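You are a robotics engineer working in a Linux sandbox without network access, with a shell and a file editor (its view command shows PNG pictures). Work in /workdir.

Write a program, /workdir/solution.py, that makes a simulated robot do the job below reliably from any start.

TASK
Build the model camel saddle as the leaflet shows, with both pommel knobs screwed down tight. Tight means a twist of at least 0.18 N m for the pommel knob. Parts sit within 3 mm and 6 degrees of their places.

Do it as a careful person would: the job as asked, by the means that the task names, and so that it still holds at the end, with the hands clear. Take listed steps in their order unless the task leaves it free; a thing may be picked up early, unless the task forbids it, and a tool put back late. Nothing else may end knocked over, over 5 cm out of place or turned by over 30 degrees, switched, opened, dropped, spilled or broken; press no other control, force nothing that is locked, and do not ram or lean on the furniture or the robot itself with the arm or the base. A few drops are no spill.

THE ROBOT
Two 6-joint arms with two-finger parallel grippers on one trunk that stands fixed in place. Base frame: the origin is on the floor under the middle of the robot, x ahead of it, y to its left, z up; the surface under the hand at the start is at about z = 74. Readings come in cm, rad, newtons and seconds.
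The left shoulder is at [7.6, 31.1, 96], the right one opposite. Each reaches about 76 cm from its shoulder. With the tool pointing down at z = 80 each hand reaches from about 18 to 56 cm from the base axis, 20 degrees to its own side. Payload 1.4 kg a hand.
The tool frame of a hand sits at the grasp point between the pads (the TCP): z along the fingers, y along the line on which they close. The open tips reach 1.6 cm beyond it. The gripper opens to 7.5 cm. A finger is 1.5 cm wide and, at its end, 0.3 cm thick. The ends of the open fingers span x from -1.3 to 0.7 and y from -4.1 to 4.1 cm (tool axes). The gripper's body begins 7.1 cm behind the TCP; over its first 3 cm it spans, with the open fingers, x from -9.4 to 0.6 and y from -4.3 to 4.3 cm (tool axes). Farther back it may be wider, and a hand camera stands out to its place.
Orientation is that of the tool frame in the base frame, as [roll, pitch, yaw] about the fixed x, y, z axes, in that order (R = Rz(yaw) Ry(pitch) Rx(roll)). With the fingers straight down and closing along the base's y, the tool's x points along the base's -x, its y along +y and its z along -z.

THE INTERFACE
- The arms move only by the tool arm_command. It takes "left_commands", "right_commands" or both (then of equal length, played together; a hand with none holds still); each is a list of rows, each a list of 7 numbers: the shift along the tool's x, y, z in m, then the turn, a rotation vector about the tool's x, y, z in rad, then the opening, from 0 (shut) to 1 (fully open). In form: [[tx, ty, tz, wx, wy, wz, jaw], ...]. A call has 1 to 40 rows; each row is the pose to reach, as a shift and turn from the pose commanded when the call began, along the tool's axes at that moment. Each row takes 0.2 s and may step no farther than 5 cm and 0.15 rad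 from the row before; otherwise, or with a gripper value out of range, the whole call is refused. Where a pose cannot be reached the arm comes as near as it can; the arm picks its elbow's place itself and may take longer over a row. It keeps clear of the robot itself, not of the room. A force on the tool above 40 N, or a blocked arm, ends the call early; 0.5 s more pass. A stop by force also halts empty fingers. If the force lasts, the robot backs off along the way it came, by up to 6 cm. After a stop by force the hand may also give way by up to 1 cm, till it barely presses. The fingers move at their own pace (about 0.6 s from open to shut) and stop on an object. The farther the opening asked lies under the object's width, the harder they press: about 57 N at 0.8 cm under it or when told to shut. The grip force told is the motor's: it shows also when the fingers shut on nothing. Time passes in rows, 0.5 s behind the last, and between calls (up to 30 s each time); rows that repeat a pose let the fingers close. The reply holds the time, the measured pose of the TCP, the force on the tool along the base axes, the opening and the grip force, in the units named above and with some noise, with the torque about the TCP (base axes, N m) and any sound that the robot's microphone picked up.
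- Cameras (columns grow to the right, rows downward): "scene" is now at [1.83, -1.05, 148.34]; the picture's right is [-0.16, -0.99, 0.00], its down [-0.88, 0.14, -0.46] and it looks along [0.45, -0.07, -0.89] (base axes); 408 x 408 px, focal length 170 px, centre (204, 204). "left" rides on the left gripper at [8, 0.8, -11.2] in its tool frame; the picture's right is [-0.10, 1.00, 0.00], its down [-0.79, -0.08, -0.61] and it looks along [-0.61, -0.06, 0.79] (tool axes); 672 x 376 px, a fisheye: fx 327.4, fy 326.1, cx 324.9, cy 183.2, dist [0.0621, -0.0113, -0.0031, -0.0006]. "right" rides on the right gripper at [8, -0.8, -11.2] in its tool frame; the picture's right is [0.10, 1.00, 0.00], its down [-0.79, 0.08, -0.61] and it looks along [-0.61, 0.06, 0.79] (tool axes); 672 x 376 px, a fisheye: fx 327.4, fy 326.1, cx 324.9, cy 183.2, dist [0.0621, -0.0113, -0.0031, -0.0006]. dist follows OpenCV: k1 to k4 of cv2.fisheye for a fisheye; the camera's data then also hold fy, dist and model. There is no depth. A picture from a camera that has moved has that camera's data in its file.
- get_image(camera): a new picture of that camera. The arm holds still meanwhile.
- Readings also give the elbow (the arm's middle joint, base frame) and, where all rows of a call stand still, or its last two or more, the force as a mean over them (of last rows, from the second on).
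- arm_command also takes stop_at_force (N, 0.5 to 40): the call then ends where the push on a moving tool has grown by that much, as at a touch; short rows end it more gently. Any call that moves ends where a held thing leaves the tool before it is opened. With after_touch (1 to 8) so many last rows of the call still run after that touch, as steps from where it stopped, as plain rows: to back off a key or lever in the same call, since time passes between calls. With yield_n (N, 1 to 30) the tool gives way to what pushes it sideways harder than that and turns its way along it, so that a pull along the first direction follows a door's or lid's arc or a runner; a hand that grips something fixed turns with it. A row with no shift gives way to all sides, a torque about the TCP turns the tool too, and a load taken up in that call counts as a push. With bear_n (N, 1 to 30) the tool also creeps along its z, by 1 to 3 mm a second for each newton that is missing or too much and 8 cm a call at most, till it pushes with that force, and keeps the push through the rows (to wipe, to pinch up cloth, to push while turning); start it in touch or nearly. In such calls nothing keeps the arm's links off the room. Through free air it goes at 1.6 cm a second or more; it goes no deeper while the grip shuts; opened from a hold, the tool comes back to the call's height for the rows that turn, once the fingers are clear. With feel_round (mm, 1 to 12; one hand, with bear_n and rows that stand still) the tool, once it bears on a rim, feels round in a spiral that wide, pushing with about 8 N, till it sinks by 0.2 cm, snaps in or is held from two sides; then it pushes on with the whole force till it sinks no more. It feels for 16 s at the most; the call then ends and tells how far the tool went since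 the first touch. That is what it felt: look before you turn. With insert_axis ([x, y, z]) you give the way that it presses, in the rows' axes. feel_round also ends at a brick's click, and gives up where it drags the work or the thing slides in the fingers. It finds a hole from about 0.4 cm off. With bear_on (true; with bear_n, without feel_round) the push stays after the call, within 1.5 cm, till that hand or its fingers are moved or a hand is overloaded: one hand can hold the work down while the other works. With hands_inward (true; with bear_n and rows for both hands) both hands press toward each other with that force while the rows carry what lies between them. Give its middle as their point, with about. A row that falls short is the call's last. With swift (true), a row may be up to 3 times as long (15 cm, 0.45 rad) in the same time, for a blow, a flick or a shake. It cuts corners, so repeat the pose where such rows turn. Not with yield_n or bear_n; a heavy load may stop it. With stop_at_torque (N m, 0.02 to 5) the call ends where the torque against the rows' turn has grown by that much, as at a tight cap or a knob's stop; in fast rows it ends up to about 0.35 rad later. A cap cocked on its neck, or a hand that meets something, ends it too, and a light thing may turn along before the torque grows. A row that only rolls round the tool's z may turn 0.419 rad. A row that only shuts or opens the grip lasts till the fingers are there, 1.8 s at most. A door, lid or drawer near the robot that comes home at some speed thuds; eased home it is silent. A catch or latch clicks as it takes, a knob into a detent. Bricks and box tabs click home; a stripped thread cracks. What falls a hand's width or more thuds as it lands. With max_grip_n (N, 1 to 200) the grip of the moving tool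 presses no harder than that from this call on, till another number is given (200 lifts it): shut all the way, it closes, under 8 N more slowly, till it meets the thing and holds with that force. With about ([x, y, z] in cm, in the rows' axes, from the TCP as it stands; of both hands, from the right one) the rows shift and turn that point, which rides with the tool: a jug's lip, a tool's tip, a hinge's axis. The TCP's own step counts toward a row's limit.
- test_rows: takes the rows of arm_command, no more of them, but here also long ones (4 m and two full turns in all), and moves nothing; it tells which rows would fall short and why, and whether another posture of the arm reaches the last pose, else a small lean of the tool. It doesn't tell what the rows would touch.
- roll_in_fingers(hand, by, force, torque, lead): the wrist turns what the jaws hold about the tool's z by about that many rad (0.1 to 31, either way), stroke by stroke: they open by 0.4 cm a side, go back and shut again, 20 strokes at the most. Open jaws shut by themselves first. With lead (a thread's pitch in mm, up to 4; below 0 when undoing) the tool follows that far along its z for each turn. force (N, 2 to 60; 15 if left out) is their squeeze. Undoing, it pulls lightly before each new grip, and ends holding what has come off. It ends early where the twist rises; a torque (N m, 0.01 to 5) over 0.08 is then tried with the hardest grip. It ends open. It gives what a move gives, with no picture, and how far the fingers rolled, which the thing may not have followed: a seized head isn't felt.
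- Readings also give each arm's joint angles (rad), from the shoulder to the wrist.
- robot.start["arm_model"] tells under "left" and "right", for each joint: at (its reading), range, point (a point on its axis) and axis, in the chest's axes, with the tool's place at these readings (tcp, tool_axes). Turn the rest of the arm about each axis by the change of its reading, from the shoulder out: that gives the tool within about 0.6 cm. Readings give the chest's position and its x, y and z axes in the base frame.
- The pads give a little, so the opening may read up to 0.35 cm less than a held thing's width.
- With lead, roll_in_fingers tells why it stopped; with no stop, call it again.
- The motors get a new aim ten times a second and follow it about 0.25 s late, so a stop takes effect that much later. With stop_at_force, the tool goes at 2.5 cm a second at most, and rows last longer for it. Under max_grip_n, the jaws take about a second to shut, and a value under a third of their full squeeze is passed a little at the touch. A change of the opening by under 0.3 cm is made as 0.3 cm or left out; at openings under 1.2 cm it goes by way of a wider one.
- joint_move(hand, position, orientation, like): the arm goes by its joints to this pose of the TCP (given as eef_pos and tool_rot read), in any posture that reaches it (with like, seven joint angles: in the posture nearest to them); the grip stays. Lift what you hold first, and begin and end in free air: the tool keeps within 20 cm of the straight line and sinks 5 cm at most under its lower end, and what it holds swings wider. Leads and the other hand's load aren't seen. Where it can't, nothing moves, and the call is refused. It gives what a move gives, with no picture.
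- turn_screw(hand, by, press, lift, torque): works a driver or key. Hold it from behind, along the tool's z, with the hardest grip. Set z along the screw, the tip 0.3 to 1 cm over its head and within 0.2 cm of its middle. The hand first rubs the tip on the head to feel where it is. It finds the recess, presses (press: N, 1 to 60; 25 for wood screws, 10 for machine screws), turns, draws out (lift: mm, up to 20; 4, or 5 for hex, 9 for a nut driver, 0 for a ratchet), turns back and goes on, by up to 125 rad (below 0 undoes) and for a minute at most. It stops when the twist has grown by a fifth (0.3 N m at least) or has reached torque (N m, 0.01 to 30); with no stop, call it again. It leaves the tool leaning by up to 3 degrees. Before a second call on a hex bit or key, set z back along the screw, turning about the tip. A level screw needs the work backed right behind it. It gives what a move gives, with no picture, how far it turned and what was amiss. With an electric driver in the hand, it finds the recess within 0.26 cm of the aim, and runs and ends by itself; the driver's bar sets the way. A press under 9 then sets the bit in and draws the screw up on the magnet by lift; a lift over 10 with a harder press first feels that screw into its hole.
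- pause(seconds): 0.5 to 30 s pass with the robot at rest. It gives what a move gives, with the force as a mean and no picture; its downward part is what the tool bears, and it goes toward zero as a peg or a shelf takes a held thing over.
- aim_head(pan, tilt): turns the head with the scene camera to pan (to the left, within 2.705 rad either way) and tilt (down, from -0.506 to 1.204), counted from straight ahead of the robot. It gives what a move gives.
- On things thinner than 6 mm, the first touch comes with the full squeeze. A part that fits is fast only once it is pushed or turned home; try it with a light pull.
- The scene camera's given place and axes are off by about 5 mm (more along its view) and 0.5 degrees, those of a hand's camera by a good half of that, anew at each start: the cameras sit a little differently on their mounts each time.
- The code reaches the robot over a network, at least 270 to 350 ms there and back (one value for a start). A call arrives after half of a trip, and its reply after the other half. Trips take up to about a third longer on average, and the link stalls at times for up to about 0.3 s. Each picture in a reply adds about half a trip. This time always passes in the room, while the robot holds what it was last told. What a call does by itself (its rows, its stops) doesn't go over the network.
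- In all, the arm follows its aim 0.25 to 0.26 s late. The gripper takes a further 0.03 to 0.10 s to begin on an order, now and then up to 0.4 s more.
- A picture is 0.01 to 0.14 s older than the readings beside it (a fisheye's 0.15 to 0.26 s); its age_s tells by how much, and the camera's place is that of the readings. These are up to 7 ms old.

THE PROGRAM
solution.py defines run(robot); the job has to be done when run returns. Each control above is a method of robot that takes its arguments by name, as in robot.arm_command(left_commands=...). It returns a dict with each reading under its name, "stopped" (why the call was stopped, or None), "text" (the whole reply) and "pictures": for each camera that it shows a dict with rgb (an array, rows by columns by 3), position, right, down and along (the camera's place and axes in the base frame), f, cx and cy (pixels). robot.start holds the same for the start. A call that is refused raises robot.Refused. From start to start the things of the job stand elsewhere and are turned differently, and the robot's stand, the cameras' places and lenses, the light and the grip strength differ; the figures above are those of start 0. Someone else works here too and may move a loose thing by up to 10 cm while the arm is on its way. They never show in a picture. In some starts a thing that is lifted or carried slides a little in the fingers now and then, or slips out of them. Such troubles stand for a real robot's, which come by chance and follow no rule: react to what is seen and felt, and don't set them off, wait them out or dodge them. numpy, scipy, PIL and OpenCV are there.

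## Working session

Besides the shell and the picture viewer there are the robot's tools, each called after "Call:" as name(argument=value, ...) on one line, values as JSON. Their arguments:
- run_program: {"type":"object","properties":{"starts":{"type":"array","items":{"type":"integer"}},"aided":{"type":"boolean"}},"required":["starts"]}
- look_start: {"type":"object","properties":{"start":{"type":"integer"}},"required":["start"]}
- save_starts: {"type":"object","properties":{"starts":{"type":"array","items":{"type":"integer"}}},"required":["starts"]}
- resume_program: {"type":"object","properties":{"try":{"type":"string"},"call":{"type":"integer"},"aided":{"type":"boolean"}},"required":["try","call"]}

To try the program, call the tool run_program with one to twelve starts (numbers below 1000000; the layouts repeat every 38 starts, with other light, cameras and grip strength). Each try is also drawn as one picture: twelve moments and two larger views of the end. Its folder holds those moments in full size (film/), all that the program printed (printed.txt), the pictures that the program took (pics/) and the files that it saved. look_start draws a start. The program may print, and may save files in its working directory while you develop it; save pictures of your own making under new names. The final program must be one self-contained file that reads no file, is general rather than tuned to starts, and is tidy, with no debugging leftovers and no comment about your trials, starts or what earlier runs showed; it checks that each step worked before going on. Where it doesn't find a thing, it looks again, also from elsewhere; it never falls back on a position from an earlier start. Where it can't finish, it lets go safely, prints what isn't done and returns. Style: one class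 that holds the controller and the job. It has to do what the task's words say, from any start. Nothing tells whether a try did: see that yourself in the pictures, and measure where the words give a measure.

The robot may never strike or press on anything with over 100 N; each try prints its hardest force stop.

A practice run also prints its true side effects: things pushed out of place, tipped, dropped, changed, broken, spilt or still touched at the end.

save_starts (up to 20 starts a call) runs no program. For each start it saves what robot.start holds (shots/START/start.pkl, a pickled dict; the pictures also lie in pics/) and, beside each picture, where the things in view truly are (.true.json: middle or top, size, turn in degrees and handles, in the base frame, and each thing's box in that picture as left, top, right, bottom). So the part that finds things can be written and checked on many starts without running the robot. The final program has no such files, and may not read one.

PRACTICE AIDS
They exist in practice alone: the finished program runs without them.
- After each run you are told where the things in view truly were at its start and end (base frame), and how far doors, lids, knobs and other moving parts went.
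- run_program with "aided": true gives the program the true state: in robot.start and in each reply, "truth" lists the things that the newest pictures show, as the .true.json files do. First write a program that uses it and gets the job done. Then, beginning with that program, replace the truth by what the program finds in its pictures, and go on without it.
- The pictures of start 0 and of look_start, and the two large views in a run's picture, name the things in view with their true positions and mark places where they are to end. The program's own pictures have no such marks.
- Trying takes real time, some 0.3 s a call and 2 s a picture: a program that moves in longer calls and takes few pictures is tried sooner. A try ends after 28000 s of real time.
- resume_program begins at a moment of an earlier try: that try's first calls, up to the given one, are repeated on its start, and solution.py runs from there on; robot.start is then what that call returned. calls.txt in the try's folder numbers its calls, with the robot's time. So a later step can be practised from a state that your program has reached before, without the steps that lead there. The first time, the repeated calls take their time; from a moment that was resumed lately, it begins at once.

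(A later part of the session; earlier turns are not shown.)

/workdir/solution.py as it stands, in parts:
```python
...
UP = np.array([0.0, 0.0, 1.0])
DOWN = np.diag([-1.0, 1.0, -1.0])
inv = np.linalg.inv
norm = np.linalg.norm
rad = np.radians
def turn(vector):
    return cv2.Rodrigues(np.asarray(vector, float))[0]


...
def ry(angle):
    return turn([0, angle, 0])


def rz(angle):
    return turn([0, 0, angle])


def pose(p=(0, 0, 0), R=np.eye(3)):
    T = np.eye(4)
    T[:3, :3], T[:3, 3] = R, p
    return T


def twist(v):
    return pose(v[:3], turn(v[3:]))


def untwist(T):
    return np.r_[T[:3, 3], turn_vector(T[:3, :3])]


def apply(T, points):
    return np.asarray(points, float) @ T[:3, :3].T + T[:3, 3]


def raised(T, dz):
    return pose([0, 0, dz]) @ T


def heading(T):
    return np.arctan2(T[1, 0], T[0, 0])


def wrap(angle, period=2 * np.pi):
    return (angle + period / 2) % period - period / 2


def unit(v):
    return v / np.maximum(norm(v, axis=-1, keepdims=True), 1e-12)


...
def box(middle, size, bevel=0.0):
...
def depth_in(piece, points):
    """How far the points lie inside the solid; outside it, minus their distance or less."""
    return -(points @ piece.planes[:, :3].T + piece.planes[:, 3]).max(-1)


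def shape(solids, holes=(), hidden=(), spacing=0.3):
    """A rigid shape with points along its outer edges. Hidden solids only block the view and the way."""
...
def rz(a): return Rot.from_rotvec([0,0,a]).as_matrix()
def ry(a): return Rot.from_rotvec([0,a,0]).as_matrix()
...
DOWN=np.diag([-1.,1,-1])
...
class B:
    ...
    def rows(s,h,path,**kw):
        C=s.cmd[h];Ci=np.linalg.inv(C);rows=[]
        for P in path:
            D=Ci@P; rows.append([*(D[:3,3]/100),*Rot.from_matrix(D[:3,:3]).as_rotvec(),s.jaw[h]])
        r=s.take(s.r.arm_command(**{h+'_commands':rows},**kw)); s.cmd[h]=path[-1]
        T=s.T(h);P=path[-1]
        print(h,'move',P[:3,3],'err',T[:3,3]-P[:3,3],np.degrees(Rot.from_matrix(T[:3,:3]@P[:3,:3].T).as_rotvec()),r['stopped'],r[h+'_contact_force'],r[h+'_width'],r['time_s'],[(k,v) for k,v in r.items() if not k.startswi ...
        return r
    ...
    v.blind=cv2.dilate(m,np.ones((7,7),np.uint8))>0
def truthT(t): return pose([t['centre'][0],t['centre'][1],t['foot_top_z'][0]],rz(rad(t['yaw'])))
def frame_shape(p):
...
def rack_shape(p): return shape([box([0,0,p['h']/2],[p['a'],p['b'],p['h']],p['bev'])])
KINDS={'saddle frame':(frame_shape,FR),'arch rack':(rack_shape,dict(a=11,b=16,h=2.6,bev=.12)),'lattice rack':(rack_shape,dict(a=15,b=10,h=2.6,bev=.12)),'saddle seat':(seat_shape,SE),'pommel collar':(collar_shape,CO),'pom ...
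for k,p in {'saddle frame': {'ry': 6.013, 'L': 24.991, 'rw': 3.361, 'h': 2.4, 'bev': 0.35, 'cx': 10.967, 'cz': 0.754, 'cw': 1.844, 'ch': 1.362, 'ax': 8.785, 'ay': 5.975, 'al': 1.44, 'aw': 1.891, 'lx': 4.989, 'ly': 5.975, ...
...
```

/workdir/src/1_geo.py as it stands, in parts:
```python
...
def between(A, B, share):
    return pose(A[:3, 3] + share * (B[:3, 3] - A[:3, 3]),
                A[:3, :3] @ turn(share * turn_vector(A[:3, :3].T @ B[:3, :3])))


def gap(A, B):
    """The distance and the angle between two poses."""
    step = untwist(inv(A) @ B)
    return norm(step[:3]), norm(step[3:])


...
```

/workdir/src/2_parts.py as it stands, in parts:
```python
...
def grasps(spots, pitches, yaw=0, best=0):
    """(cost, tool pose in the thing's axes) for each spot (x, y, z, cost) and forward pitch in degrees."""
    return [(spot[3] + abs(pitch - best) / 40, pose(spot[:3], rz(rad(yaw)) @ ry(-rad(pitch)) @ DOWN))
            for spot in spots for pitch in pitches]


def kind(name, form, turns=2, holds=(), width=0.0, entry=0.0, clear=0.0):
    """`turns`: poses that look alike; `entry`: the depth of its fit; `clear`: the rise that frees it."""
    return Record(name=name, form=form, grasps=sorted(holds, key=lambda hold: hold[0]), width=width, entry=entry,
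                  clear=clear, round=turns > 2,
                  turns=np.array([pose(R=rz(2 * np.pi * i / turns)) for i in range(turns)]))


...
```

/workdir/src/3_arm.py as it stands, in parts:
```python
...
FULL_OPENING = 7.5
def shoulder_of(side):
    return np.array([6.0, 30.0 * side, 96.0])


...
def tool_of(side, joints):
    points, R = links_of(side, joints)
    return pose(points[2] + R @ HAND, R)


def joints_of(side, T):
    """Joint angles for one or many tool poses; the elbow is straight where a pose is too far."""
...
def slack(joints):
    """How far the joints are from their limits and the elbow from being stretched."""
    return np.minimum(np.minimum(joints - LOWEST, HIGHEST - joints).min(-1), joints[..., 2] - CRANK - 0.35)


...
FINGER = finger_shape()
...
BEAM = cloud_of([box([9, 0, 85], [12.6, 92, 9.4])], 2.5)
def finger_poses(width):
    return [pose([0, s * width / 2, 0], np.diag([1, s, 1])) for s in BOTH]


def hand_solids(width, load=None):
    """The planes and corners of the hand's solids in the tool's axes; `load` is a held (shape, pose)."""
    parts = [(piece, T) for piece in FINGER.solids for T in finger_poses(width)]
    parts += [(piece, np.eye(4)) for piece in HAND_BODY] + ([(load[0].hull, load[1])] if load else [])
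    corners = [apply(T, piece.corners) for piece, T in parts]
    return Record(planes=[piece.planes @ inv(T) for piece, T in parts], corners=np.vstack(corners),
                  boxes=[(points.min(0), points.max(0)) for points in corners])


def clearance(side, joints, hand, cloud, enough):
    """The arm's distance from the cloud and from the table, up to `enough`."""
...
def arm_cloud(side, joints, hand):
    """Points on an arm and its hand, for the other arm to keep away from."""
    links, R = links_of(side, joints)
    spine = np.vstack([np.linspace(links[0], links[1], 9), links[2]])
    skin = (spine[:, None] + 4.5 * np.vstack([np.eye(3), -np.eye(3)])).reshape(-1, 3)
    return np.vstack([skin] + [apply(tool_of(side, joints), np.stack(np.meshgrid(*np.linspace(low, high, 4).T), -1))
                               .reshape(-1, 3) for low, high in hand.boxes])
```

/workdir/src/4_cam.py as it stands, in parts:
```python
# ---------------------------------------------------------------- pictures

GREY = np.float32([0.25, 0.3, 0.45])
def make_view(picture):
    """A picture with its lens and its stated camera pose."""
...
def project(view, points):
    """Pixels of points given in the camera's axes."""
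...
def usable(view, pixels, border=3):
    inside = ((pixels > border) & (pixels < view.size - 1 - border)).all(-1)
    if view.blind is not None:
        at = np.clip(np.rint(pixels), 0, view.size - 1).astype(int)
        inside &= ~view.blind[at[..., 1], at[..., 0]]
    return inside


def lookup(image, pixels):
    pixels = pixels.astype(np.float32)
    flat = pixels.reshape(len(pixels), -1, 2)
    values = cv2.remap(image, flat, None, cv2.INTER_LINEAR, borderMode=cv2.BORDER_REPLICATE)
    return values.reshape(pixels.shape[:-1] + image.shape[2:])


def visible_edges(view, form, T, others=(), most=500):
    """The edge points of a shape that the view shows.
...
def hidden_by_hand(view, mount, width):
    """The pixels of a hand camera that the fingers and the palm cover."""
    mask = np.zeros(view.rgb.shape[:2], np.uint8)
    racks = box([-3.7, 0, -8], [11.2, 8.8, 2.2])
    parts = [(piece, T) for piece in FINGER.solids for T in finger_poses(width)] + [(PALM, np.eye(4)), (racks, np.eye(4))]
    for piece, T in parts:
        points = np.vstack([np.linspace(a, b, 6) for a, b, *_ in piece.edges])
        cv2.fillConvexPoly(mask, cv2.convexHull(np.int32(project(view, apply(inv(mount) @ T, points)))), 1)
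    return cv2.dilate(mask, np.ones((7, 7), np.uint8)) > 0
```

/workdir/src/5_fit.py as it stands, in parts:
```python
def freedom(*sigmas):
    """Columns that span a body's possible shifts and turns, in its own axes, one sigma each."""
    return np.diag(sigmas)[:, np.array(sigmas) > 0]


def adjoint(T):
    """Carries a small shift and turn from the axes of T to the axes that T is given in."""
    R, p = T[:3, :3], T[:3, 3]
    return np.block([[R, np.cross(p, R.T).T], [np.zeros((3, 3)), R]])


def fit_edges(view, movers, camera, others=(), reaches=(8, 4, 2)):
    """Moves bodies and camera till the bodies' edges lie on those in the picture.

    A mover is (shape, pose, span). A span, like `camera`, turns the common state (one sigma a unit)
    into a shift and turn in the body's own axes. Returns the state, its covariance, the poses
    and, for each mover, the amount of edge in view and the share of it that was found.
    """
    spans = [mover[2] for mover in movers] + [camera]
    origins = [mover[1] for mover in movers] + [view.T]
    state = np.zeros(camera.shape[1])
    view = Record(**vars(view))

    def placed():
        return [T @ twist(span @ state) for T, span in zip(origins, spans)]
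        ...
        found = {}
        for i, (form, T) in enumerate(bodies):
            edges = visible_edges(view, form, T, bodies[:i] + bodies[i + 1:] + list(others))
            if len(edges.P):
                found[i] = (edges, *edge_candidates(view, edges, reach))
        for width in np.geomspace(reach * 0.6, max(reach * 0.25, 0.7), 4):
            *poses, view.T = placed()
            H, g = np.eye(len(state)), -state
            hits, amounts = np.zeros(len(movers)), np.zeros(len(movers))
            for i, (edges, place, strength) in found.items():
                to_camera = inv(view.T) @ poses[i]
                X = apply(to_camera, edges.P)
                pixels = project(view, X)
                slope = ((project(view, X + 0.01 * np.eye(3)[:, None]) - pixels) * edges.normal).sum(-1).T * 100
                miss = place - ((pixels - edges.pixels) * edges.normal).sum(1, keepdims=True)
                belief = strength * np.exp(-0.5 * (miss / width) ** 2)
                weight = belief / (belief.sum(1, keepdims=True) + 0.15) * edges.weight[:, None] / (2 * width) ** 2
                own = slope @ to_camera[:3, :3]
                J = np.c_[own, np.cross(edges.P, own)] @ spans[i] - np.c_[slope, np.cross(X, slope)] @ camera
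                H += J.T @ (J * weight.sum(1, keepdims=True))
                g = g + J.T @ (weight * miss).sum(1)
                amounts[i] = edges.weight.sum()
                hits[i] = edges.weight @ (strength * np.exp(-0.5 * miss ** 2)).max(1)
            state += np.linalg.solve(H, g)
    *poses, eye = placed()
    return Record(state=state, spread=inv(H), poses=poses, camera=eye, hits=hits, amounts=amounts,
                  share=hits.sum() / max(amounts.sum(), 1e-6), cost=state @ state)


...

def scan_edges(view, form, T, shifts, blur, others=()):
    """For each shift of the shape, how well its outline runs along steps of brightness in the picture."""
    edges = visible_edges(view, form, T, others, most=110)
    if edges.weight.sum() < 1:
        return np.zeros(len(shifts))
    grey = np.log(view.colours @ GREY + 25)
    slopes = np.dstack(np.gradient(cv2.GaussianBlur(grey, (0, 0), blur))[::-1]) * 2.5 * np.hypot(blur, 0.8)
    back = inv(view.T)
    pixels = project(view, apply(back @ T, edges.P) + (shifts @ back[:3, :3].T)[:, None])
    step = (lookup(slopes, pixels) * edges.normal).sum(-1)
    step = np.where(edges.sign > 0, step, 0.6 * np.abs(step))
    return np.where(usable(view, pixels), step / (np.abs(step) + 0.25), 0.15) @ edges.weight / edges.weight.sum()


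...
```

```bash
cd /workdir/src && python3 - <<'E'
s=open('4_cam.py').read()
a=s.index('    racks = box(');b=s.index('    for piece, T in parts:')
s=s[:a]+'''    parts = [(piece, T) for piece in FINGER.solids for T in finger_poses(width)]
    parts += [(box([-4, 0, -7.9], [11.2, width + 3.6, 1.4]), np.eye(4)), (box([-4, 0, -9.2], [10, 7, 2.8]), np.eye(4))]
'''+s[b:]
open('4_cam.py','w').write(s)
s=open('5_fit.py').read()
s=s.replace("hits, amounts = np.zeros(len(movers)), np.zeros(len(movers))","hits, amounts = np.zeros((2, 2)), np.zeros((2, 2))")
s=s.replace('''                amounts[i] = edges.weight.sum()
                hits[i] = edges.weight @ (strength * np.exp(-0.5 * miss ** 2)).max(1)
''','''                facing = edges.normal * np.sqrt(edges.weight)[:, None]
                amounts += facing.T @ facing
                hits += facing.T @ (facing * (strength * np.exp(-0.5 * miss ** 2)).max(1, keepdims=True))
''')
s=s.replace('''    return Record(state=state, spread=inv(H), poses=poses, camera=eye, hits=hits, amounts=amounts,
                  share=hits.sum() / max(amounts.sum(), 1e-6), cost=state @ state)
''','''    amounts += 1e-6 * np.eye(2)
    return Record(state=state, spread=inv(H), cost=state @ state, poses=poses, camera=eye, amount=amounts.trace(),
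                  share=hits.trace() / amounts.trace(), worst=np.linalg.eigvals(inv(amounts) @ hits).real.min())
''')
s=s.replace('''Returns the state, its covariance, the poses
    and, for each mover, the amount of edge in view and the share of it that was found.''','''Returns the state, its covariance, the poses,
    the amount of edge in view and the share of it that was found, in all and in the worst direction.''')
a=s.index('def scan_edges')
s=s[:a]+'''def scan_edges(view, bodies, shifts, blur, others=()):
    """For each shift of the bodies, how well their outline runs along steps of brightness in the picture."""
    seen = [visible_edges(view, *body, bodies[:i] + bodies[i + 1:] + list(others), most=60)
            for i, body in enumerate(bodies)]
    points = np.vstack([apply(T, edges.P) for (_, T), edges in zip(bodies, seen)])
    normal, sign, weight = (np.concatenate([getattr(edges, name) for edges in seen])
                            for name in ("normal", "sign", "weight"))
    if not weight.any():
        return np.zeros(len(shifts))
    grey = cv2.GaussianBlur(np.log(view.colours @ GREY + 25), (0, 0), blur)
    slopes = np.dstack(np.gradient(grey)[::-1]) * 2.5 * np.hypot(blur, 0.8)
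    pixels = project(view, apply(inv(view.T), points + shifts[:, None]))
    step = (lookup(slopes, pixels) * normal).sum(-1)
    step = np.where(sign > 0, step, 0.6 * np.abs(step))
    return np.where(usable(view, pixels), step / (np.abs(step) + 0.25), 0.15) @ weight / weight.sum()


def search_edges(view, bodies, span, turns=(0.0,), others=(), keep=3):
    """The likeliest motions of the bodies within a level shift of `span` and the turns about the first one."""
    middle = bodies[0][1][:3, 3]
    per_pixel = norm(view.T[:3, 3] - middle) / view.focal[0]
    step = max(span / 10, 1.2 * per_pixel)
    line = np.arange(-int(span / step), int(span / step) + 1) * step
    shifts = np.array([[x, y, 0] for x in line for y in line])
    spins = [pose(middle, rz(angle)) @ pose(-middle) for angle in turns]
    scores = np.array([scan_edges(view, [(form, spin @ T) for form, T in bodies], shifts, 0.6 * step / per_pixel, others)
                       for spin in spins])
    best = []
    for _ in range(keep):
        i, j = np.unravel_index(scores.argmax(), scores.shape)
        best.append(pose(shifts[j]) @ spins[i])
        scores[max(i - 1, 0):i + 2, norm(shifts - shifts[j], axis=1) < 2.5 * step] = -np.inf
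    return best
'''
open('5_fit.py','w').write(s)
s=open('3_arm.py').read()
s=s.replace('''def hand_solids(width, load=None):
    """The planes and corners of the hand's solids in the tool's axes; `load` is a held (shape, pose)."""''','''def hand_solids(width, load=()):
    """The planes and corners of the hand's solids in the tool's axes; `load` lists the held (shape, pose)."""''')
s=s.replace("+ ([(load[0].hull, load[1])] if load else [])","+ [(form.hull, T) for form, T in load]")
s+='''

def joint_path(side, corners, step, turn_step):
    """Joint angles along the straight ways between the corners, in steps of limited length and turn."""
    path = []
    for a, b in zip(corners, corners[1:]):
        poses = [tool_of(side, joints) for joints in np.linspace(a, b, 6)]
        gaps = np.array([gap(A, B) for A, B in zip(poses, poses[1:])]).max(0) * 5
        path += list(np.linspace(a, b, int(max(gaps[0] / step, gaps[1] / turn_step)) + 2)[1:])
    return path
'''
open('3_arm.py','w').write(s)
E
cat > 7_job.py <<'E'
# ---------------------------------------------------------------- the job

# The joints' true angles less their readings: a constant, a slope and a part that holds only nearby.
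USUAL_JOINTS = np.array([0, 0.5, 1.6, 1.0, 0, 0])
ERROR_MEAN = rad(np.r_[0, -1.8, 2.6, -3.0, 0, 0, np.zeros(12)])
ERROR_SIGMA = rad(np.r_[1.0, 1.5, 1.5, 2.0, 1.2, 1.5, np.full(6, 0.8), np.full(6, 0.3)])
BACKLASH = rad(0.12)
MIN_SLACK = 0.06
MIN_ROOM = 0.4


class SaddleBuilder:
    """Moves the arms by what the cameras show and builds the saddle step by step."""

    def __init__(self, robot):
        self.robot = robot
        self.random = np.random.default_rng(0)
        self.arms = [Record(name=name, side=side, jaw=1.0, load=None, hold=None, errors=ERROR_MEAN.copy(),
                            spread=np.diag(ERROR_SIGMA ** 2), seen_at=USUAL_JOINTS)
                     for name, side in (("left", 1), ("right", -1))]
        self.note(robot.start)
        for arm in self.arms:
            arm.mount = arm.stated_mount = inv(arm.read) @ make_view(robot.start["pictures"][arm.name]).T
        self.things = []
        self.frame = None

    # ------------------------------------------------------------ readings and plain moves

    def note(self, reply):
        for arm in self.arms:
            R = Rotation.from_euler("xyz", reply[arm.name + "_tool_rot"]).as_matrix()
            arm.read = pose(reply[arm.name + "_eef_pos"], R)
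            arm.width = reply[arm.name + "_width"]
        return reply

    def error_terms(self, arm, read):
        nearness = np.exp(-(norm(read - arm.seen_at) / 0.6) ** 2)
        return np.hstack([np.eye(6), np.diag(read - USUAL_JOINTS), nearness * np.eye(6)])

    def joints(self, arm):
        read = joints_of(arm.side, arm.read)
        return read + self.error_terms(arm, read) @ arm.errors

    def tool(self, arm):
        return tool_of(arm.side, self.joints(arm))

    def as_read(self, arm, joints):
        read = joints
        for _ in range(3):
            read = joints - self.error_terms(arm, read) @ arm.errors
        return read

    def send(self, arm, poses, **options):
        """Plays poses, given as the readings would tell them, on from where the arm is."""
        origin = arm.read
        for first in range(0, len(poses), 20):
            chunk = poses[first:first + 20]
            rows = [[*(untwist(inv(origin) @ T) * [0.01, 0.01, 0.01, 1, 1, 1]), arm.jaw] for T in chunk]
            reply = self.note(self.robot.arm_command(**{arm.name + "_commands": rows}, **options))
            origin = chunk[-1]
            if reply["stopped"]:
                break
        return reply

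    def glide(self, arm, T, step=1.5, **options):
        """One straight move of the tool to T."""
        goal = tool_of(arm.side, self.as_read(arm, joints_of(arm.side, T)))
        distance, angle = gap(arm.read, goal)
        count = int(max(distance / step, angle / 0.1)) + 1
        return self.send(arm, [between(arm.read, goal, min(i / count, 1)) for i in range(1, count + 2)], **options)

    def move(self, arm, T, within=0.15, step=1.5):
        """A straight move through free air, repeated till the joints' friction is made up for."""
        if self.glide(arm, T, step)["stopped"]:
            raise RuntimeError("the hand was stopped on its way")
        goal = self.as_read(arm, joints_of(arm.side, T))
        gain, before = np.ones(6), None
        for _ in range(6):
            distance, angle = gap(arm.read, tool_of(arm.side, goal))
            if distance + 6 * angle < within:
                return
            read = joints_of(arm.side, arm.read)
            miss = goal - read
            if before is not None:
                gain = np.where((miss * before > 0) & (np.abs(miss) > 0.6 * np.abs(before)), gain + 0.7, 1.0)
            before = miss
            if distance > 2 or angle > 0.1:
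                raise RuntimeError("the hand does not get to its place")
            self.send(arm, [tool_of(arm.side, read + np.clip(gain * miss, -0.02, 0.02))] * 2)

    def set_jaw(self, arm, width):
        arm.jaw = float(np.clip(width / FULL_OPENING, 0, 1))
        self.send(arm, [arm.read] * 3)

    # ------------------------------------------------------------ what is where

    def add(self, sort, T, base=None, doubt=1.0):
        self.things.append(Record(kind=sort, T=T, base=base, doubt=doubt, tag=object()))
        return self.things[-1]

    def group(self, thing):
        """The thing and all that it carries."""
        return [thing] + [part for other in self.things if other.base is thing for part in self.group(other)]

    def root(self, thing):
        return self.root(thing.base) if thing.base else thing

    def shift(self, thing, T):
        motion = T @ inv(thing.T)
        for member in self.group(thing):
            member.T = motion @ member.T

    def bodies(self, without=()):
        """The (shape, pose) of all things, held ones where the hands now are."""
        for arm in self.arms:
            if arm.load:
                self.shift(arm.load, self.tool(arm) @ arm.hold)
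        return [(thing.kind.form, thing.T) for thing in self.things if thing not in without]

    def hand(self, arm):
        load = [(part.kind.form, arm.hold @ inv(arm.load.T) @ part.T) for part in self.carried(arm)]
        return hand_solids(arm.width if arm.load else max(arm.width, arm.jaw * FULL_OPENING), load)

    def carried(self, arm):
        return self.group(arm.load) if arm.load else []

    def cloud(self, without=()):
        return np.vstack([BEAM] + [apply(T, form.cloud) for form, T in self.bodies(without)])

    # ------------------------------------------------------------ looking

    def picture(self, camera):
        return make_view(self.robot.get_image(camera=camera)["pictures"][camera])

    def calibrate(self, arm):
        """Finds how the camera sits on the hand from the fingers' outline against the table."""
        span = freedom(0.17, 0.2, 0.35, 0.004, 0.004, 0.004)
        for width, reaches in ((FULL_OPENING, (14, 8, 4, 2)), (4.5, (6, 3, 2))):
            self.set_jaw(arm, width)
            view = self.picture(arm.name)
            view.T = arm.mount
            fit = fit_edges(view, [(FINGER, T, 0 * span) for T in finger_poses(arm.width)], span, reaches=reaches)
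            arm.mount, span = fit.camera, span @ np.linalg.cholesky(fit.spread)

    def hand_view(self, arm):
        """A new picture from the hand, with the camera where the arm is believed to hold it."""
        view = self.picture(arm.name)
        arm.read = view.T @ inv(arm.stated_mount)
        read = joints_of(arm.side, arm.read)
        fade = np.r_[np.ones(12), self.error_terms(arm, read)[0, 12] * np.ones(6)]
        arm.errors = arm.errors * fade
        arm.spread = arm.spread * np.outer(fade, fade) + np.diag((1 - fade ** 2) * ERROR_SIGMA ** 2)
        arm.spread[12:, 12:] += BACKLASH ** 2 * np.eye(6)
        arm.seen_at = read
        view.T = self.tool(arm) @ arm.mount
        view.blind = hidden_by_hand(view, arm.mount, arm.width)
        view.arm = arm
        return view

    def camera_span(self, arm):
        """The root of the arm's error covariance, and what it does to the camera."""
        joints = self.joints(arm)
        back = inv(tool_of(arm.side, joints) @ arm.mount)
        slopes = np.array([untwist(back @ tool_of(arm.side, joints + step) @ arm.mount) for step in 1e-4 * np.eye(6)])
        root = np.linalg.cholesky(arm.spread)
        return root, 1e4 * slopes.T @ self.error_terms(arm, arm.seen_at) @ root

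    def match(self, view, thing, search=0.0):
        """Fits a loose thing, with what it carries, and the arm's errors to a hand picture.

        Tells whether it was seen; None where too little of it is in view.
        """
        arm, members = view.arm, self.group(thing)
        others = self.bodies(members)
        root, camera = self.camera_span(arm)
        doubt = thing.doubt
        blocks = [camera, freedom(doubt, doubt, 0, 0, 0, 0 if thing.kind.round else doubt / 12)]
        blocks += [freedom(0.04, 0.04, 0, 0, 0, 0 if part.kind.round else 0.004) for part in members[1:]]
        ends = np.cumsum([block.shape[1] for block in blocks])
        camera, common, *plays = [np.pad(block, ((0, 0), (end - block.shape[1], ends[-1] - end)))
                                  for block, end in zip(blocks, ends)]
        spans = [common] + [adjoint(inv(part.T) @ thing.T) @ common + play for part, play in zip(members[1:], plays)]

        def fitted(motion):
            movers = [(part.kind.form, motion @ part.T, span) for part, span in zip(members, spans)]
            return fit_edges(view, movers, camera, others, (12, 6, 3, 2) if search else (6, 3, 2))

        fits = [fitted(np.eye(4))]
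        if fits[0].amount < (8 if thing.kind.round else 40):
            return None
        if search and fits[0].worst < 0.6:
            turns = (0.0,) if thing.kind.round else (-0.07, 0.0, 0.07)
            fits += map(fitted, search_edges(view, [(part.kind.form, part.T) for part in members], search, turns, others))
        fit = max(fits, key=lambda f: f.share + f.worst - f.cost / 300 - (f.amount < 0.5 * fits[0].amount))
        self.last_fit = fit
        if fit.share < 0.45 or fit.worst < 0.36:
            return False
        arm.errors = arm.errors + root @ fit.state[:18]
        arm.spread = root @ fit.spread[:18, :18] @ root.T
        view.T = self.tool(arm) @ arm.mount
        for part, T in zip(members, fit.poses):
            part.T = T
        thing.doubt = 0.3
        return True

    def look(self, arm, thing, search=0.0):
        """Corrects the arm and the thing by a picture; with a search, the things around it too."""
        view = self.hand_view(arm)
        root = self.root(thing)
        if search or root.kind.round:
            held = [other.load for other in self.arms]
            for other in self.things:
                if not (other.base or other is root or other in held or other.kind is LEAFLET):
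                    self.match(view, other, search)
        view.seen = self.match(view, root, search)
        if view.seen is False and not search:
            view.seen = self.match(view, root, 1.5)
        if view.seen is False:
            raise RuntimeError(f"the {root.kind.name} is not where it was")
        return view

    def measure_hold(self, view):
        """Measures how the load sits between the pads."""
        arm, thing = view.arm, view.arm.load
        members = self.carried(arm)
        others = self.bodies(members)
        tool = self.tool(arm)
        span = freedom(0.3, 0.03, 0.3, 0.005, 0.05, 0.005)
        fit = fit_edges(view, [(part.kind.form, part.T, adjoint(inv(part.T) @ tool) @ span) for part in members],
                        0 * span, others, (12, 6, 3, 2))
        self.last_fit = fit
        if fit.share < 0.35:
            raise RuntimeError(f"the {thing.kind.name} is not seen in the hand")
        arm.hold = inv(tool) @ fit.poses[0]

    # ------------------------------------------------------------ planning

    def reach_cost(self, arm, tools, rise):
        """For tool poses with a straight way up by `rise`: 0 with joints to spare, infinite out of reach."""
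        spare = np.inf
        for height in (-0.3, rise):
            joints = joints_of(arm.side, raised(tools, height))
            spare = np.minimum(spare, slack(joints - arm.errors[:6]))
        return np.where(spare > MIN_SLACK, 4 * np.maximum(0.3 - spare, 0) + 0.1 * np.abs(joints[..., 5]), np.inf)

    def best_turn(self, arm, sort, T, grasp, rise, cloud):
        """Of the ways to hold a thing at T that look alike: (cost, the tool in the thing's axes)."""
        holds = sort.turns @ grasp
        costs = self.reach_cost(arm, T @ holds, rise)
        hand = hand_solids(self.opening(sort))
        best = (np.inf, None)
        for i in np.argsort(costs):
            if costs[i] >= best[0]:
                break
            room = 1.5
            for height in np.arange(0, rise + 1, 1.5):
                joints = joints_of(arm.side, raised(T @ holds[i], min(height, rise)))
                room = min(room, clearance(arm.side, joints, hand, cloud, room))
            if room > MIN_ROOM and costs[i] + 1.5 - room < best[0]:
                best = (costs[i] + 1.5 - room, holds[i])
        return best

    @staticmethod
    def opening(sort):
        return min(sort.width + 2.4, FULL_OPENING)

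    def plan(self, thing, targets, upright=False, source=None):
        """The best arm and grasp to take a thing to one of the targets, or None."""
        sort = thing.kind
        source = thing.T if source is None else source
        around = self.cloud(self.group(thing))
        own = np.vstack([apply(inv(thing.T) @ part.T, part.kind.form.cloud) for part in self.group(thing)])
        best = Record(cost=np.inf)
        for cost, grasp in sort.grasps[:1] if upright else sort.grasps:
            for arm in self.arms:
                if arm.load or cost >= best.cost:
                    continue
                first, take = self.best_turn(arm, sort, source, grasp, PICK_RISE, np.vstack([around, apply(source, own)]))
                for target in targets:
                    if cost + first < best.cost:
                        rise = sort.clear + 1 if target[2, 3] > TABLE + 0.5 else 2.5
                        second, give = self.best_turn(arm, sort, target, grasp, rise,
                                                      np.vstack([around, apply(target, own)]))
                        if cost + first + second < best.cost:
                            best = Record(cost=cost + first + second, arm=arm, thing=thing, take=take,
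                                          target=target @ give @ inv(take))
        return best if best.cost < np.inf else None

    def routes(self, start, goal):
        """Corner lists from start to goal: the straight way, then ever longer detours, mostly upward."""
        routes = []
        for size in np.linspace(0.1, 1, 120):
            corners = [end + size * (self.random.normal(0, 0.22, 6) + [0, -0.6 * self.random.random(), 0, 0, 0, 0])
                       for end in (start, goal)]
            if self.random.random() < 0.4:
                corners = [np.mean(corners, 0)]
            if slack(np.array(corners)).min() > 0.1:
                routes.append([start, *corners, goal])
        return [[start, goal]] + sorted(routes, key=lambda r: norm(np.diff(r, axis=0) * [2, 2, 2, 1, 1, 0.5], axis=1).sum())

    def travel(self, arm, goal):
        """Takes the arm to the joint angles by a way that keeps clear of everything known."""
        other = self.arms[arm.side > 0]
        start, hand = self.joints(arm), self.hand(arm)
        cloud = np.vstack([self.cloud(self.carried(arm)), arm_cloud(other.side, self.joints(other), self.hand(other))])
        ends = [(tool_of(arm.side, joints), clearance(arm.side, joints, hand, cloud, 5)) for joints in (start, goal)]
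        if ends[1][1] < 0.2 or slack(self.as_read(arm, goal)) < 0:
            raise RuntimeError("the hand's goal is blocked or out of reach")

        def free(joints, margin):
            T = tool_of(arm.side, joints)
            need = min(margin, *(room - 0.2 + 0.05 * margin * norm(T[:3, 3] - end[:3, 3]) for end, room in ends))
            return clearance(arm.side, joints, hand, cloud, need) >= need

        routes = self.routes(start, goal)
        for margin in (5, 2.5, 1.2):
            for corners in routes:
                if all(free(joints, margin) for joints in corners[1:-1]) and all(
                        free(joints, margin) for joints in self.random.permutation(joint_path(arm.side, corners, 1.5, 0.1))):
                    path = joint_path(arm.side, [self.as_read(arm, joints) for joints in corners], 3, 0.12)
                    if self.send(arm, [tool_of(arm.side, joints) for joints in path + path[-1:]])["stopped"]:
                        raise RuntimeError("the arm was stopped on its way")
                    return
        raise RuntimeError("there is no free way for the arm")

    def park(self, arm):
        goal = np.array([1.2 * arm.side, 0, 1.7, 1.2, 0, 0])
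        if norm(self.joints(arm) - goal) > 0.2:
            self.travel(arm, goal)

    def approach(self, arm, thing, goal):
        """Brings the hand to goal(), near the thing, after a look at it from a safe distance."""
        self.park(self.arms[arm.side > 0])
        hand, cloud = self.hand(arm), self.cloud(self.carried(arm))
        back = unit((shoulder_of(arm.side) - goal()[:3, 3]) * [1, 1, 0])
        stands = []
        for up in (0, 2, 4, 6):
            for away in (0, 3, 6, 9):
                joints = joints_of(arm.side, pose(up * UP + away * back) @ goal())
                if slack(self.as_read(arm, joints)) > 0.03:
                    stands.append((clearance(arm.side, joints, hand, cloud, 4) + 0.1 * up - 0.12 * away, joints))
        if not stands:
            raise RuntimeError(f"the {thing.kind.name} is out of reach")
        self.travel(arm, max(stands, key=lambda stand: stand[0])[1])
        view = self.look(arm, thing, search=2.5)
        if arm.load:
            self.measure_hold(view)
        self.travel(arm, joints_of(arm.side, goal()))
        return self.look(arm, thing, search=1.5)

    # ------------------------------------------------------------ handling

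    def line_up(self, arm, thing, goal, within, lever=3.0):
        """Moves and looks till the tool is at goal(), which follows the thing as it is seen."""
        for _ in range(5):
            self.move(arm, goal(), within / 2)
            view = self.look(arm, thing)
            if not view.seen:
                raise RuntimeError(f"the {thing.kind.name} is not in view")
            distance, angle = gap(self.tool(arm), goal())
            if distance + lever * angle < within:
                break
        return view

    def pick(self, arm, thing, take):
        sort = thing.kind
        self.set_jaw(arm, self.opening(sort))
        self.approach(arm, thing, lambda: raised(thing.T @ take, PICK_RISE))
        self.line_up(arm, thing, lambda: raised(thing.T @ take, PICK_RISE - 0.5), 0.4)
        self.line_up(arm, thing, lambda: thing.T @ take, 0.2)
        self.set_jaw(arm, 0)
        if abs(arm.width - sort.width) > 0.4:
            raise RuntimeError(f"the fingers missed the {sort.name}")
        slip = untwist(inv(take) @ inv(thing.T) @ self.tool(arm)) * [1, 0, 1, 0, 1, 0]
        arm.load, arm.hold, thing.base = thing, inv(take @ twist(slip)), None
        self.move(arm, raised(self.tool(arm), PICK_RISE), 0.4, step=0.7)
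        self.measure_hold(self.hand_view(arm))

    def let_go(self, arm, base, rise):
        thing = arm.load
        self.bodies()
        arm.load, thing.base = None, base
        self.set_jaw(arm, self.opening(thing.kind))
        self.move(arm, raised(self.tool(arm), rise), 0.4)

    def set_down(self, arm, target):
        """Stands the load on the table."""
        thing = arm.load
        self.travel(arm, joints_of(arm.side, raised(target @ inv(arm.hold), 2.5)))
        view = self.hand_view(arm)
        for other in self.things:
            if not (other.base or other is thing or other.kind is LEAFLET):
                self.match(view, other, 1.5)
        self.measure_hold(view)
        self.move(arm, raised(target @ inv(arm.hold), 0.6), 0.3)
        self.glide(arm, raised(target @ inv(arm.hold), -0.4), step=0.25)
        self.let_go(arm, None, PICK_RISE)
        self.shift(thing, target)
        thing.doubt = 0.6
        self.look(arm, thing, search=1.5)

    def insert(self, arm, base, local):
        """Fits the load at the pose `local` in the axes of `base`."""
        thing, sort = arm.load, arm.load.kind

        def above(height):
            return raised(base.T @ local, height) @ inv(arm.hold)

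        self.measure_hold(self.approach(arm, base, lambda: above(sort.clear + 1)))
        self.line_up(arm, base, lambda: above(sort.clear + 0.6), 0.25, 6)
        self.line_up(arm, base, lambda: above(sort.entry + 0.3), 0.08, 6)
        if sort is KNOB:
            return self.screw(arm, base, local)
        self.glide(arm, above(sort.entry - 0.9), step=0.2)
        self.look(arm, base)
        self.glide(arm, above(-0.5), step=0.3)
        self.measure_hold(self.look(arm, base))
        self.let_go(arm, self.frame, PICK_RISE + 1)
        thing.T = base.T @ local
        self.look(arm, base)

    def screw(self, arm, base, local):
        thing = arm.load
        self.glide(arm, raised(base.T @ local, 0.8) @ inv(arm.hold), step=0.15)
        self.look(arm, base)
        for _ in range(3):
            reply = self.note(self.robot.roll_in_fingers(hand=arm.name, by=12, force=20, torque=0.25, lead=2))
            print(reply["text"])
            self.hand_view(arm)
        self.let_go(arm, self.frame, PICK_RISE)
        thing.T = base.T @ local
        self.look(arm, base)

    def carry(self, plan):
        self.pick(plan.arm, plan.thing, plan.take)
        self.set_down(plan.arm, plan.target)

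    def ferry(self, thing, targets, upright):
        """Takes a part to a free spot on the table from which an arm can fit it."""
        cloud = self.cloud([thing])
        spots = [pose([x, y, TABLE], rz(angle)) for x in range(24, 50, 4) for y in range(-40, 41, 4)
                 for angle in ((0,) if thing.kind.round else rad([0, 45, 90, 135]))]
        for spot in sorted(spots, key=lambda T: norm(T[:3, 3] - thing.T[:3, 3]) + norm(T[:3, 3] - targets[0][:3, 3]) / 2):
            if -depth_in(thing.kind.form.hull, apply(inv(spot), cloud)).max() > 4:
                onward = self.plan(thing, targets, upright, spot)
                plan = onward and onward.cost < 2.5 and self.plan(thing, [spot])
                if plan:
                    return self.carry(plan)
        raise RuntimeError(f"no arm can bring the {thing.kind.name}")

    # ------------------------------------------------------------ the frame's place

    def free_slots(self, sort, slots):
        fitted = [thing for thing in self.group(self.frame) if thing.kind is sort]
        return [slot for slot in slots
                if all(norm((self.frame.T @ slot - thing.T)[:3, 3]) > 3 for thing in fitted)]

    def loose(self, sort):
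        return [thing for thing in self.things if thing.kind is sort and self.root(thing) is not self.frame]

    def site_costs(self, sites):
        """How hard the steps still to do are to reach with the frame at each of the sites."""
        total = np.zeros(len(sites))
        cloud = self.cloud()
        for sort, slots in STEPS:
            for thing, slot in zip(self.loose(sort), self.free_slots(sort, slots)):
                costs = np.full(len(sites), 20.0)
                for cost, grasp in sort.grasps[:1] if sort is KNOB else sort.grasps:
                    for arm in self.arms:
                        first = self.best_turn(arm, sort, thing.T, grasp, PICK_RISE, cloud)[0]
                        first = first if thing.base else min(first, 2)
                        if cost + first < 8:
                            tools = (sites @ slot)[:, None] @ sort.turns[::max(len(sort.turns) // 4, 1)] @ grasp
                            costs = np.minimum(costs, cost + first + self.reach_cost(arm, tools, sort.clear + 1).min(1))
                total += costs
        return total

    def place_frame(self):
        """Moves the frame to where the arms reach it well, unless it stands so."""
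        sites = np.array([self.frame.T] + [pose([x, y, TABLE], rz(rad(angle))) for x in range(28, 48, 2)
                                           for y in range(-18, 19, 3) for angle in range(0, 180, 15)])
        cloud = self.cloud(self.group(self.frame))
        rooms = np.array([-depth_in(FOOTPRINT, apply(inv(site), cloud)).max() for site in sites])
        usable_sites = rooms > 2
        usable_sites[0] = True
        sites, rooms = sites[usable_sites], rooms[usable_sites]
        costs = self.site_costs(sites) + 0.5 * np.maximum(5 - rooms, 0)
        costs[1:] += 1.5
        for i in np.argsort(costs)[:20]:
            if i == 0:
                return
            plan = self.plan(self.frame, [sites[i]])
            if plan:
                return self.carry(plan)

    # ------------------------------------------------------------ the job

    def fit_next(self, sort, slots):
        targets = [self.frame.T @ slot for slot in self.free_slots(sort, slots)]
        plans = [plan for plan in (self.plan(thing, targets, sort is KNOB) for thing in self.loose(sort)) if plan]
        if not plans:
            return self.ferry(self.loose(sort)[0], targets, sort is KNOB)
        plan = min(plans, key=lambda p: p.cost)
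        base = self.frame
        if sort.round:
            base = min((part for part in self.group(self.frame) if part.kind is ARCH),
                       key=lambda arch: norm((arch.T - plan.target)[:2, 3]))
        local = inv(base.T) @ plan.target
        if sort.round:
            local[:2, 3] = 0
        self.pick(plan.arm, plan.thing, plan.take)
        self.insert(plan.arm, base, local)

    def build(self):
        self.survey()
        self.place_frame()
        for sort, slots in STEPS:
            while self.free_slots(sort, slots):
                self.fit_next(sort, slots)
        for arm in self.arms:
            self.park(arm)


def run(robot):
    SaddleBuilder(robot).build()
E
python3 - <<'E'
s=open('/workdir/src/7_job.py').read()
s=s.replace("MIN_ROOM = 0.4\n","MIN_ROOM = 0.4\nPICK_RISE = 3.2\nFOOTPRINT = box([0, 0, 10], [25, 15.2, 20])\n")
s=s.replace("Record(kind=sort, T=T, base=base, doubt=doubt, tag=object())","Record(tag=object(), kind=sort, T=T, base=base, doubt=doubt)")
open('/workdir/src/7_job.py','w').write(s)
E
cd ..
cat > tmp/devjob.py <<'E'
import pickle, time, traceback
np.set_printoptions(precision=2, suppress=True, linewidth=200)
NAMES = {'saddle frame': FRAME, 'arch rack': ARCH_RACK, 'lattice rack': LATTICE_RACK, 'saddle seat': SEAT, 'pommel collar': COLLAR,
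         'pommel knob': KNOB, 'side lattice': LATTICE, 'saddle arch': ARCH, 'leaflet': LEAFLET}
def truthT(t): return pose([t['centre'][0], t['centre'][1], t['foot_top_z'][0]], rz(rad(t['yaw'])))
def six(T): return untwist(T) * [1, 1, 1, 57.3, 57.3, 57.3]
class Tap:
    def __init__(s, robot): s.r = robot; s.n = 0; s.start = robot.start; s.Refused = robot.Refused; s.last = robot.start; s.truth = robot.start.get('truth', [])
    def __getattr__(s, name):
        def f(**kw):
            r = getattr(s.r, name)(**kw); s.n += 1; s.last = r
            if r.get('truth'): s.truth = r['truth']
            return r
        return f
class Dev(SaddleBuilder):
    def __init__(s, robot):
        s.log = []; super().__init__(Tap(robot))
    def p(s, *a): print(f'[{s.robot.n}]', *a)
    def snap(s):
        return dict(arms=[dict(vars(a), load=None if a.load is None else s.things.index(a.load)) for a in s.arms],
                    things=[dict(vars(t), tag=None, kind=t.kind.name, base=None if t.base is None else s.things.index(t.base)) for t in s.things])
    def send(s, arm, poses, **o):
        r = super().send(arm, poses, **o)
        odd = {k: v for k, v in r.items() if v and not k.startswith(('left_', 'right_', 'chest', 'head', 'time', 'text', 'truth', 'pictures')) and 'allow' not in k}
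        s.log.append(dict(n=s.robot.n, what='send', arm=arm.name, goal=poses[-1], read=arm.read, force=r[arm.name + '_contact_force']))
        if VERBOSE or odd: s.p('  send', arm.name, len(poses), 'miss', six(pose(-poses[-1][:3, 3]) @ arm.read @ pose(R=poses[-1][:3, :3].T)), 'F', r[arm.name + '_contact_force'], 'w', arm.width, odd or '')
        return r
    def picture(s, camera):
        v = super().picture(camera)
        s.log.append(dict(n=s.robot.n, what='pic', cam=camera, truth=s.robot.last.get('truth'), **s.snap())); return v
    def match(s, view, thing, search=0.):
        T0 = inv(view.T) @ thing.T; s.last_fit = None; t0 = time.process_time()
        ok = super().match(view, thing, search); f = s.last_fit
        if f:
            s.log.append(dict(n=s.robot.n, what='match', thing=s.things.index(thing), ok=ok, share=f.share, worst=f.worst, amount=f.amount, cam=view.T, **s.snap()))
            if VERBOSE or not ok: s.p('  match', view.arm.name, thing.kind.name, ok, f'{f.share:.2f} {f.worst:.2f} n{f.amount:.0f} c{f.cost:.0f}', 'moved', six(inv(T0) @ inv(view.T) @ thing.T), f'{time.process_time() - t0:.1f}s')
        return ok
    def measure_hold(s, view):
        a = view.arm; H = a.hold
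        try: super().measure_hold(view)
        finally:
            f = s.last_fit; s.p('  hold', a.load.kind.name, f'{f.share:.2f} {f.worst:.2f} n{f.amount:.0f}', 'change', six(a.hold @ inv(H)))
            s.log.append(dict(n=s.robot.n, what='hold', cam=view.T, **s.snap()))
    def line_up(s, arm, thing, goal, within, *a):
        v = super().line_up(arm, thing, goal, within, *a); s.p(' lined up', within, six(inv(goal()) @ s.tool(arm))); return v
    def pick(s, arm, thing, take):
        s.p('PICK', arm.name, thing.kind.name, thing.T[:3, 3], 'at', take[:3, 3], 'pitch', round(np.degrees(np.arccos(-take[2, 2]))), 't', s.robot.last.get('time_s'))
        super().pick(arm, thing, take); s.p(' picked w', arm.width, 'errors', np.degrees(arm.errors[:6]))
    def set_down(s, arm, target):
        s.p('SET DOWN', target[:3, 3], round(np.degrees(heading(target)))); super().set_down(arm, target)
    def insert(s, arm, base, local):
        s.p('INSERT', arm.load.kind.name, local[:3, 3]); super().insert(arm, base, local); s.show()
    def show(s):
        tr = s.robot.truth; fr = [t for t in tr if t['name'] == 'saddle frame']
        if fr:
            B = inv(truthT(fr[0])); o = ''
            for t in tr:
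                q = apply(B, [*t['centre'][:2], t['foot_top_z'][0]])
                if abs(q[0]) < 12 and abs(q[1]) < 8 and t is not fr[0]: o += f" {t['name'].split()[1]}{q} y{wrap(t['yaw'] - fr[0]['yaw'], 180):.0f} t{t['tilt']}"
            s.p(' truth frame', fr[0]['centre'][:2], fr[0]['yaw'], o)
    def from_truth(s, truth):
        for t in sorted(truth, key=lambda t: t['foot_top_z'][0]):
            if t['name'] in NAMES:
                k = NAMES[t['name']]; T = truthT(t)
                base = next((b for b in s.things if b.kind.name in IN_RACK and IN_RACK[b.kind.name][0] is k), None)
                if not any(o.kind is k and norm((o.T - T)[:3, 3]) < 2 for o in s.things): s.add(k, T, base)
        s.frame = next((t for t in s.things if t.kind is FRAME), None)
    def build(s):
        try: super().build()
        except Exception: traceback.print_exc(file=__import__('sys').stdout)
        finally: pickle.dump(s.log, open('log.pkl', 'wb'))
def run(robot): Dev(robot).build()
VERBOSE = True
E
cat > tmp/build.py <<'E'
import sys,glob
parts=[open(f).read().rstrip('\n') for f in sorted(glob.glob('/workdir/src/[1-7]_*.py'))]+[open(f'/workdir/tmp/{a}.py').read() for a in sys.argv[1:]]
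open('/workdir/solution.py','w').write('\n\n\n'.join(parts)+'\n')
compile(open('/workdir/solution.py').read(),'s','exec')
E
cat > tmp/data.py <<'E'
def build(s):
    for arm in s.arms: s.park(arm)
    s.robot.aim_head(pan=0, tilt=0.95); s.picture('scene'); s.from_truth(s.robot.truth)
    for arm in s.arms:
        for i, (swing, out, pitch) in enumerate(((0.25, 27, 25), (-0.35, 30, 25), (-0.8, 32, 25), (-0.3, 42, 40))):
            R = rz(swing * arm.side)
            s.travel(arm, joints_of(arm.side, pose(shoulder_of(arm.side) + R @ [out, 0, 7], R @ ry(-rad(pitch)) @ DOWN)))
            if i == 0:
                s.calibrate(arm); s.p('mount', six(inv(arm.stated_mount) @ arm.mount)); s.set_jaw(arm, 0)
            v = s.hand_view(arm); s.from_truth(s.robot.truth)
            for t in sorted(s.things, key=lambda t: t.kind.round):
                if t.base is None and t.kind is not LEAFLET:
                    t.doubt = .1; keep = [(m, m.T) for m in s.group(t)]
                    s.match(v, t, 4)
                    for m, T in keep: m.T = T
        s.p('errors', np.degrees(arm.errors))
        s.park(arm)
    pickle.dump(s.log, open('log.pkl', 'wb'))
Dev.build = build
VERBOSE = False
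E
cat > tmp/aided.py <<'E'
def survey(s):
    for arm in s.arms: s.park(arm)
    s.robot.aim_head(pan=0, tilt=0.95); s.picture('scene'); s.from_truth(s.robot.truth)
    for arm in s.arms:
        for i, (swing, out, pitch) in enumerate(((0.1, 27, 25), (-0.6, 32, 25))):
            R = rz(swing * arm.side)
            s.travel(arm, joints_of(arm.side, pose(shoulder_of(arm.side) + R @ [out, 0, 7], R @ ry(-rad(pitch)) @ DOWN)))
            if i == 0:
                s.calibrate(arm); s.p('mount', six(inv(arm.stated_mount) @ arm.mount)); s.set_jaw(arm, 0)
            v = s.hand_view(arm); s.from_truth(s.robot.truth)
            for t in sorted(s.things, key=lambda t: t.kind.round):
                if t.base is None and t.kind is not LEAFLET: s.match(v, t, 4)
        s.p('errors', np.degrees(arm.errors))
        s.park(arm)
Dev.survey = survey
E
python3 tmp/build.py devjob aided
```

```text
(no output)
```

Call:
run_program(starts=[0], aided=true)

```text
start 0: the program ran to its end; ended at 63 s after 31 calls; force stops 0; side effects: none; picture: runs/007_start0/film.png
truly, at the start (base frame, cm): saddle frame middle [40.3, 3.3, 75.2], turned 144.0 degrees; saddle arch middle [46.4, 27.6, 83.3], turned -88.0 degrees; side lattice middle [48.1, -23.7, 78.7], turned -93.0 degrees; pommel collar middle [31.1, 32.3, 75.5], turned 114.0 degrees; saddle arch middle [46.6, 21.2, 83.3], turned -88.0 degrees; side lattice middle [54.1, -24.0, 78.7], turned -93.0 degrees; pommel collar middle [58.8, 34.5, 75.5], turned 44.0 degrees; saddle seat middle [33.0, -35.6, 75.3], turned -131.0 degrees; pommel knob middle [61.1, -29.1, 75.5], turned 164.0 degrees; pommel knob middle [37.9, -17.0, 75.5], turned -143.0 degrees; arch rack middle [46.5, 24.4, 75.3],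 turned -88.0 degrees; lattice rack middle [51.1, -23.9, 75.3], turned -93.0 degrees
truly, at the end (base frame, cm): saddle frame middle [48.2, 2.6, 75.2], turned 145.0 degrees; saddle arch middle [46.4, 27.6, 83.3], turned -88.0 degrees; side lattice middle [48.1, -23.7, 78.7], turned -93.0 degrees; saddle arch middle [46.6, 21.2, 83.3], turned -88.0 degrees; side lattice middle [54.1, -24.0, 78.7], turned -93.0 degrees; saddle seat middle [33.0, -35.6, 75.3], turned -131.0 degrees; pommel knob middle [61.1, -29.1, 75.5], turned 164.0 degrees; pommel knob middle [37.9, -17.0, 75.5], turned -143.0 degrees; arch rack middle [46.5, 24.4, 75.3], turned -88.0 degrees; lattice rack middle [51.1, -23.9, 75.3], turned -93.0 degrees; leaflet middle [77.4, -8.2, 87.3], turned -89.0 degrees
  -0.   -0.03 -0.05  0.06]
[25]   send right 20 miss [ 0.12 -0.   -0.04  0.07 -0.04  0.24] F [0.6, -0.7, 1.4] w 0.0 
[25] PICK left frame [40.55  3.35 74.  ] at [-0. -6.  2.] pitch 0 t 47.4
[26]   send left 3 miss [-0.01 -0.05 -0.01 -0.12  0.16 -0.09] F [0.0, -0.4, -2.0] w 5.62 
[28]   send left 37 miss [ 0.01  0.05  0.44  0.17 -0.61  0.27] F [0.2, 0.3, 0.5] w 5.62 
[29]   match left seat True 0.87 0.85 n71 c1 moved [0.36 0.33 0.57 0.61 0.09 0.07] 0.0s
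[29]   match left knob True 0.88 0.85 n33 c0 moved [ 0.17  0.03  0.06 -0.04  0.06  0.  ] 0.0s
[29]   match left arch True 0.73 0.66 n82 c9 moved [ 0.14  0.02  0.4  -0.42  0.49  0.28] 0.0s
[29]   match left arch rack True 0.93 0.93 n40 c2 moved [ 0.4   0.29 -0.01  0.09 -0.01 -0.13] 0.0s
[29]   match left frame True 0.77 0.76 n355 c3 moved [-0.25  0.02 -0.02  0.15 -0.15  0.38] 0.0s
[30]   send left 3 miss [-0.07  0.18  0.12  0.1   0.27 -0.25] F [-2.5, 1.6, 0.7] w 5.62 
[31]   match left seat True 0.90 0.86 n61 c0 moved [ 0.01 -0.02  0.03  0.05 -0.   -0.08] 0.0s
[31]   match left knob True 0.90 0.87 n36 c0 moved [ 0.02  0.05 -0.   -0.01 -0.    0.01] 0.0s
[31]   match left arch True 0.87 0.83 n54 c0 moved [ 0.03 -0.14 -0.01 -0.05  0.01 -0.34] 0.0s
[31]   match left arch rack True 0.93 0.92 n57 c0 moved [ 0.15  0.1   0.01  0.04  0.01 -0.13] 0.0s
[31]   match left frame False 0.11 0.05 n346 c1 moved [ 0. -0.  0. -0. -0. -0.] 0.1s
Traceback (most recent call last):
  File "solution.py", line 1222, in build
    try: super().build()
         ~~~~~~~~~~~~~^^
  File "solution.py", line 1142, in build
    self.place_frame()
    ~~~~~~~~~~~~~~~~^^
  File "solution.py", line 1120, in place_frame
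    return self.carry(plan)
           ~~~~~~~~~~^^^^^^
  File "solution.py", line 1061, in carry
    self.pick(plan.arm, plan.thing, plan.take)
    ~~~~~~~~~^^^^^^^^^^^^^^^^^^^^^^^^^^^^^^^^^
  File "solution.py", line 1201, in pick
    super().pick(arm, thing, take); s.p(' picked w', arm.width, 'errors', np.degrees(arm.errors[:6]))
    ~~~~~~~~~~~~^^^^^^^^^^^^^^^^^^
  File "solution.py", line 994, in pick
    self.approach(arm, thing, lambda: raised(thing.T @ take, PICK_RISE))
    ~~~~~~~~~~~~~^^^^^^^^^^^^^^^^^^^^^^^^^^^^^^^^^^^^^^^^^^^^^^^^^^^^^^^
  File "solution.py", line 975, in approach
    return self.look(arm, thing, search=1.5)
           ~~~~~~~~~^^^^^^^^^^^^^^^^^^^^^^^^
  File "solution.py", line 845, in look
    raise RuntimeError(f"the {root.kind.name} is not where it was")
RuntimeError: the frame is not where it was
```

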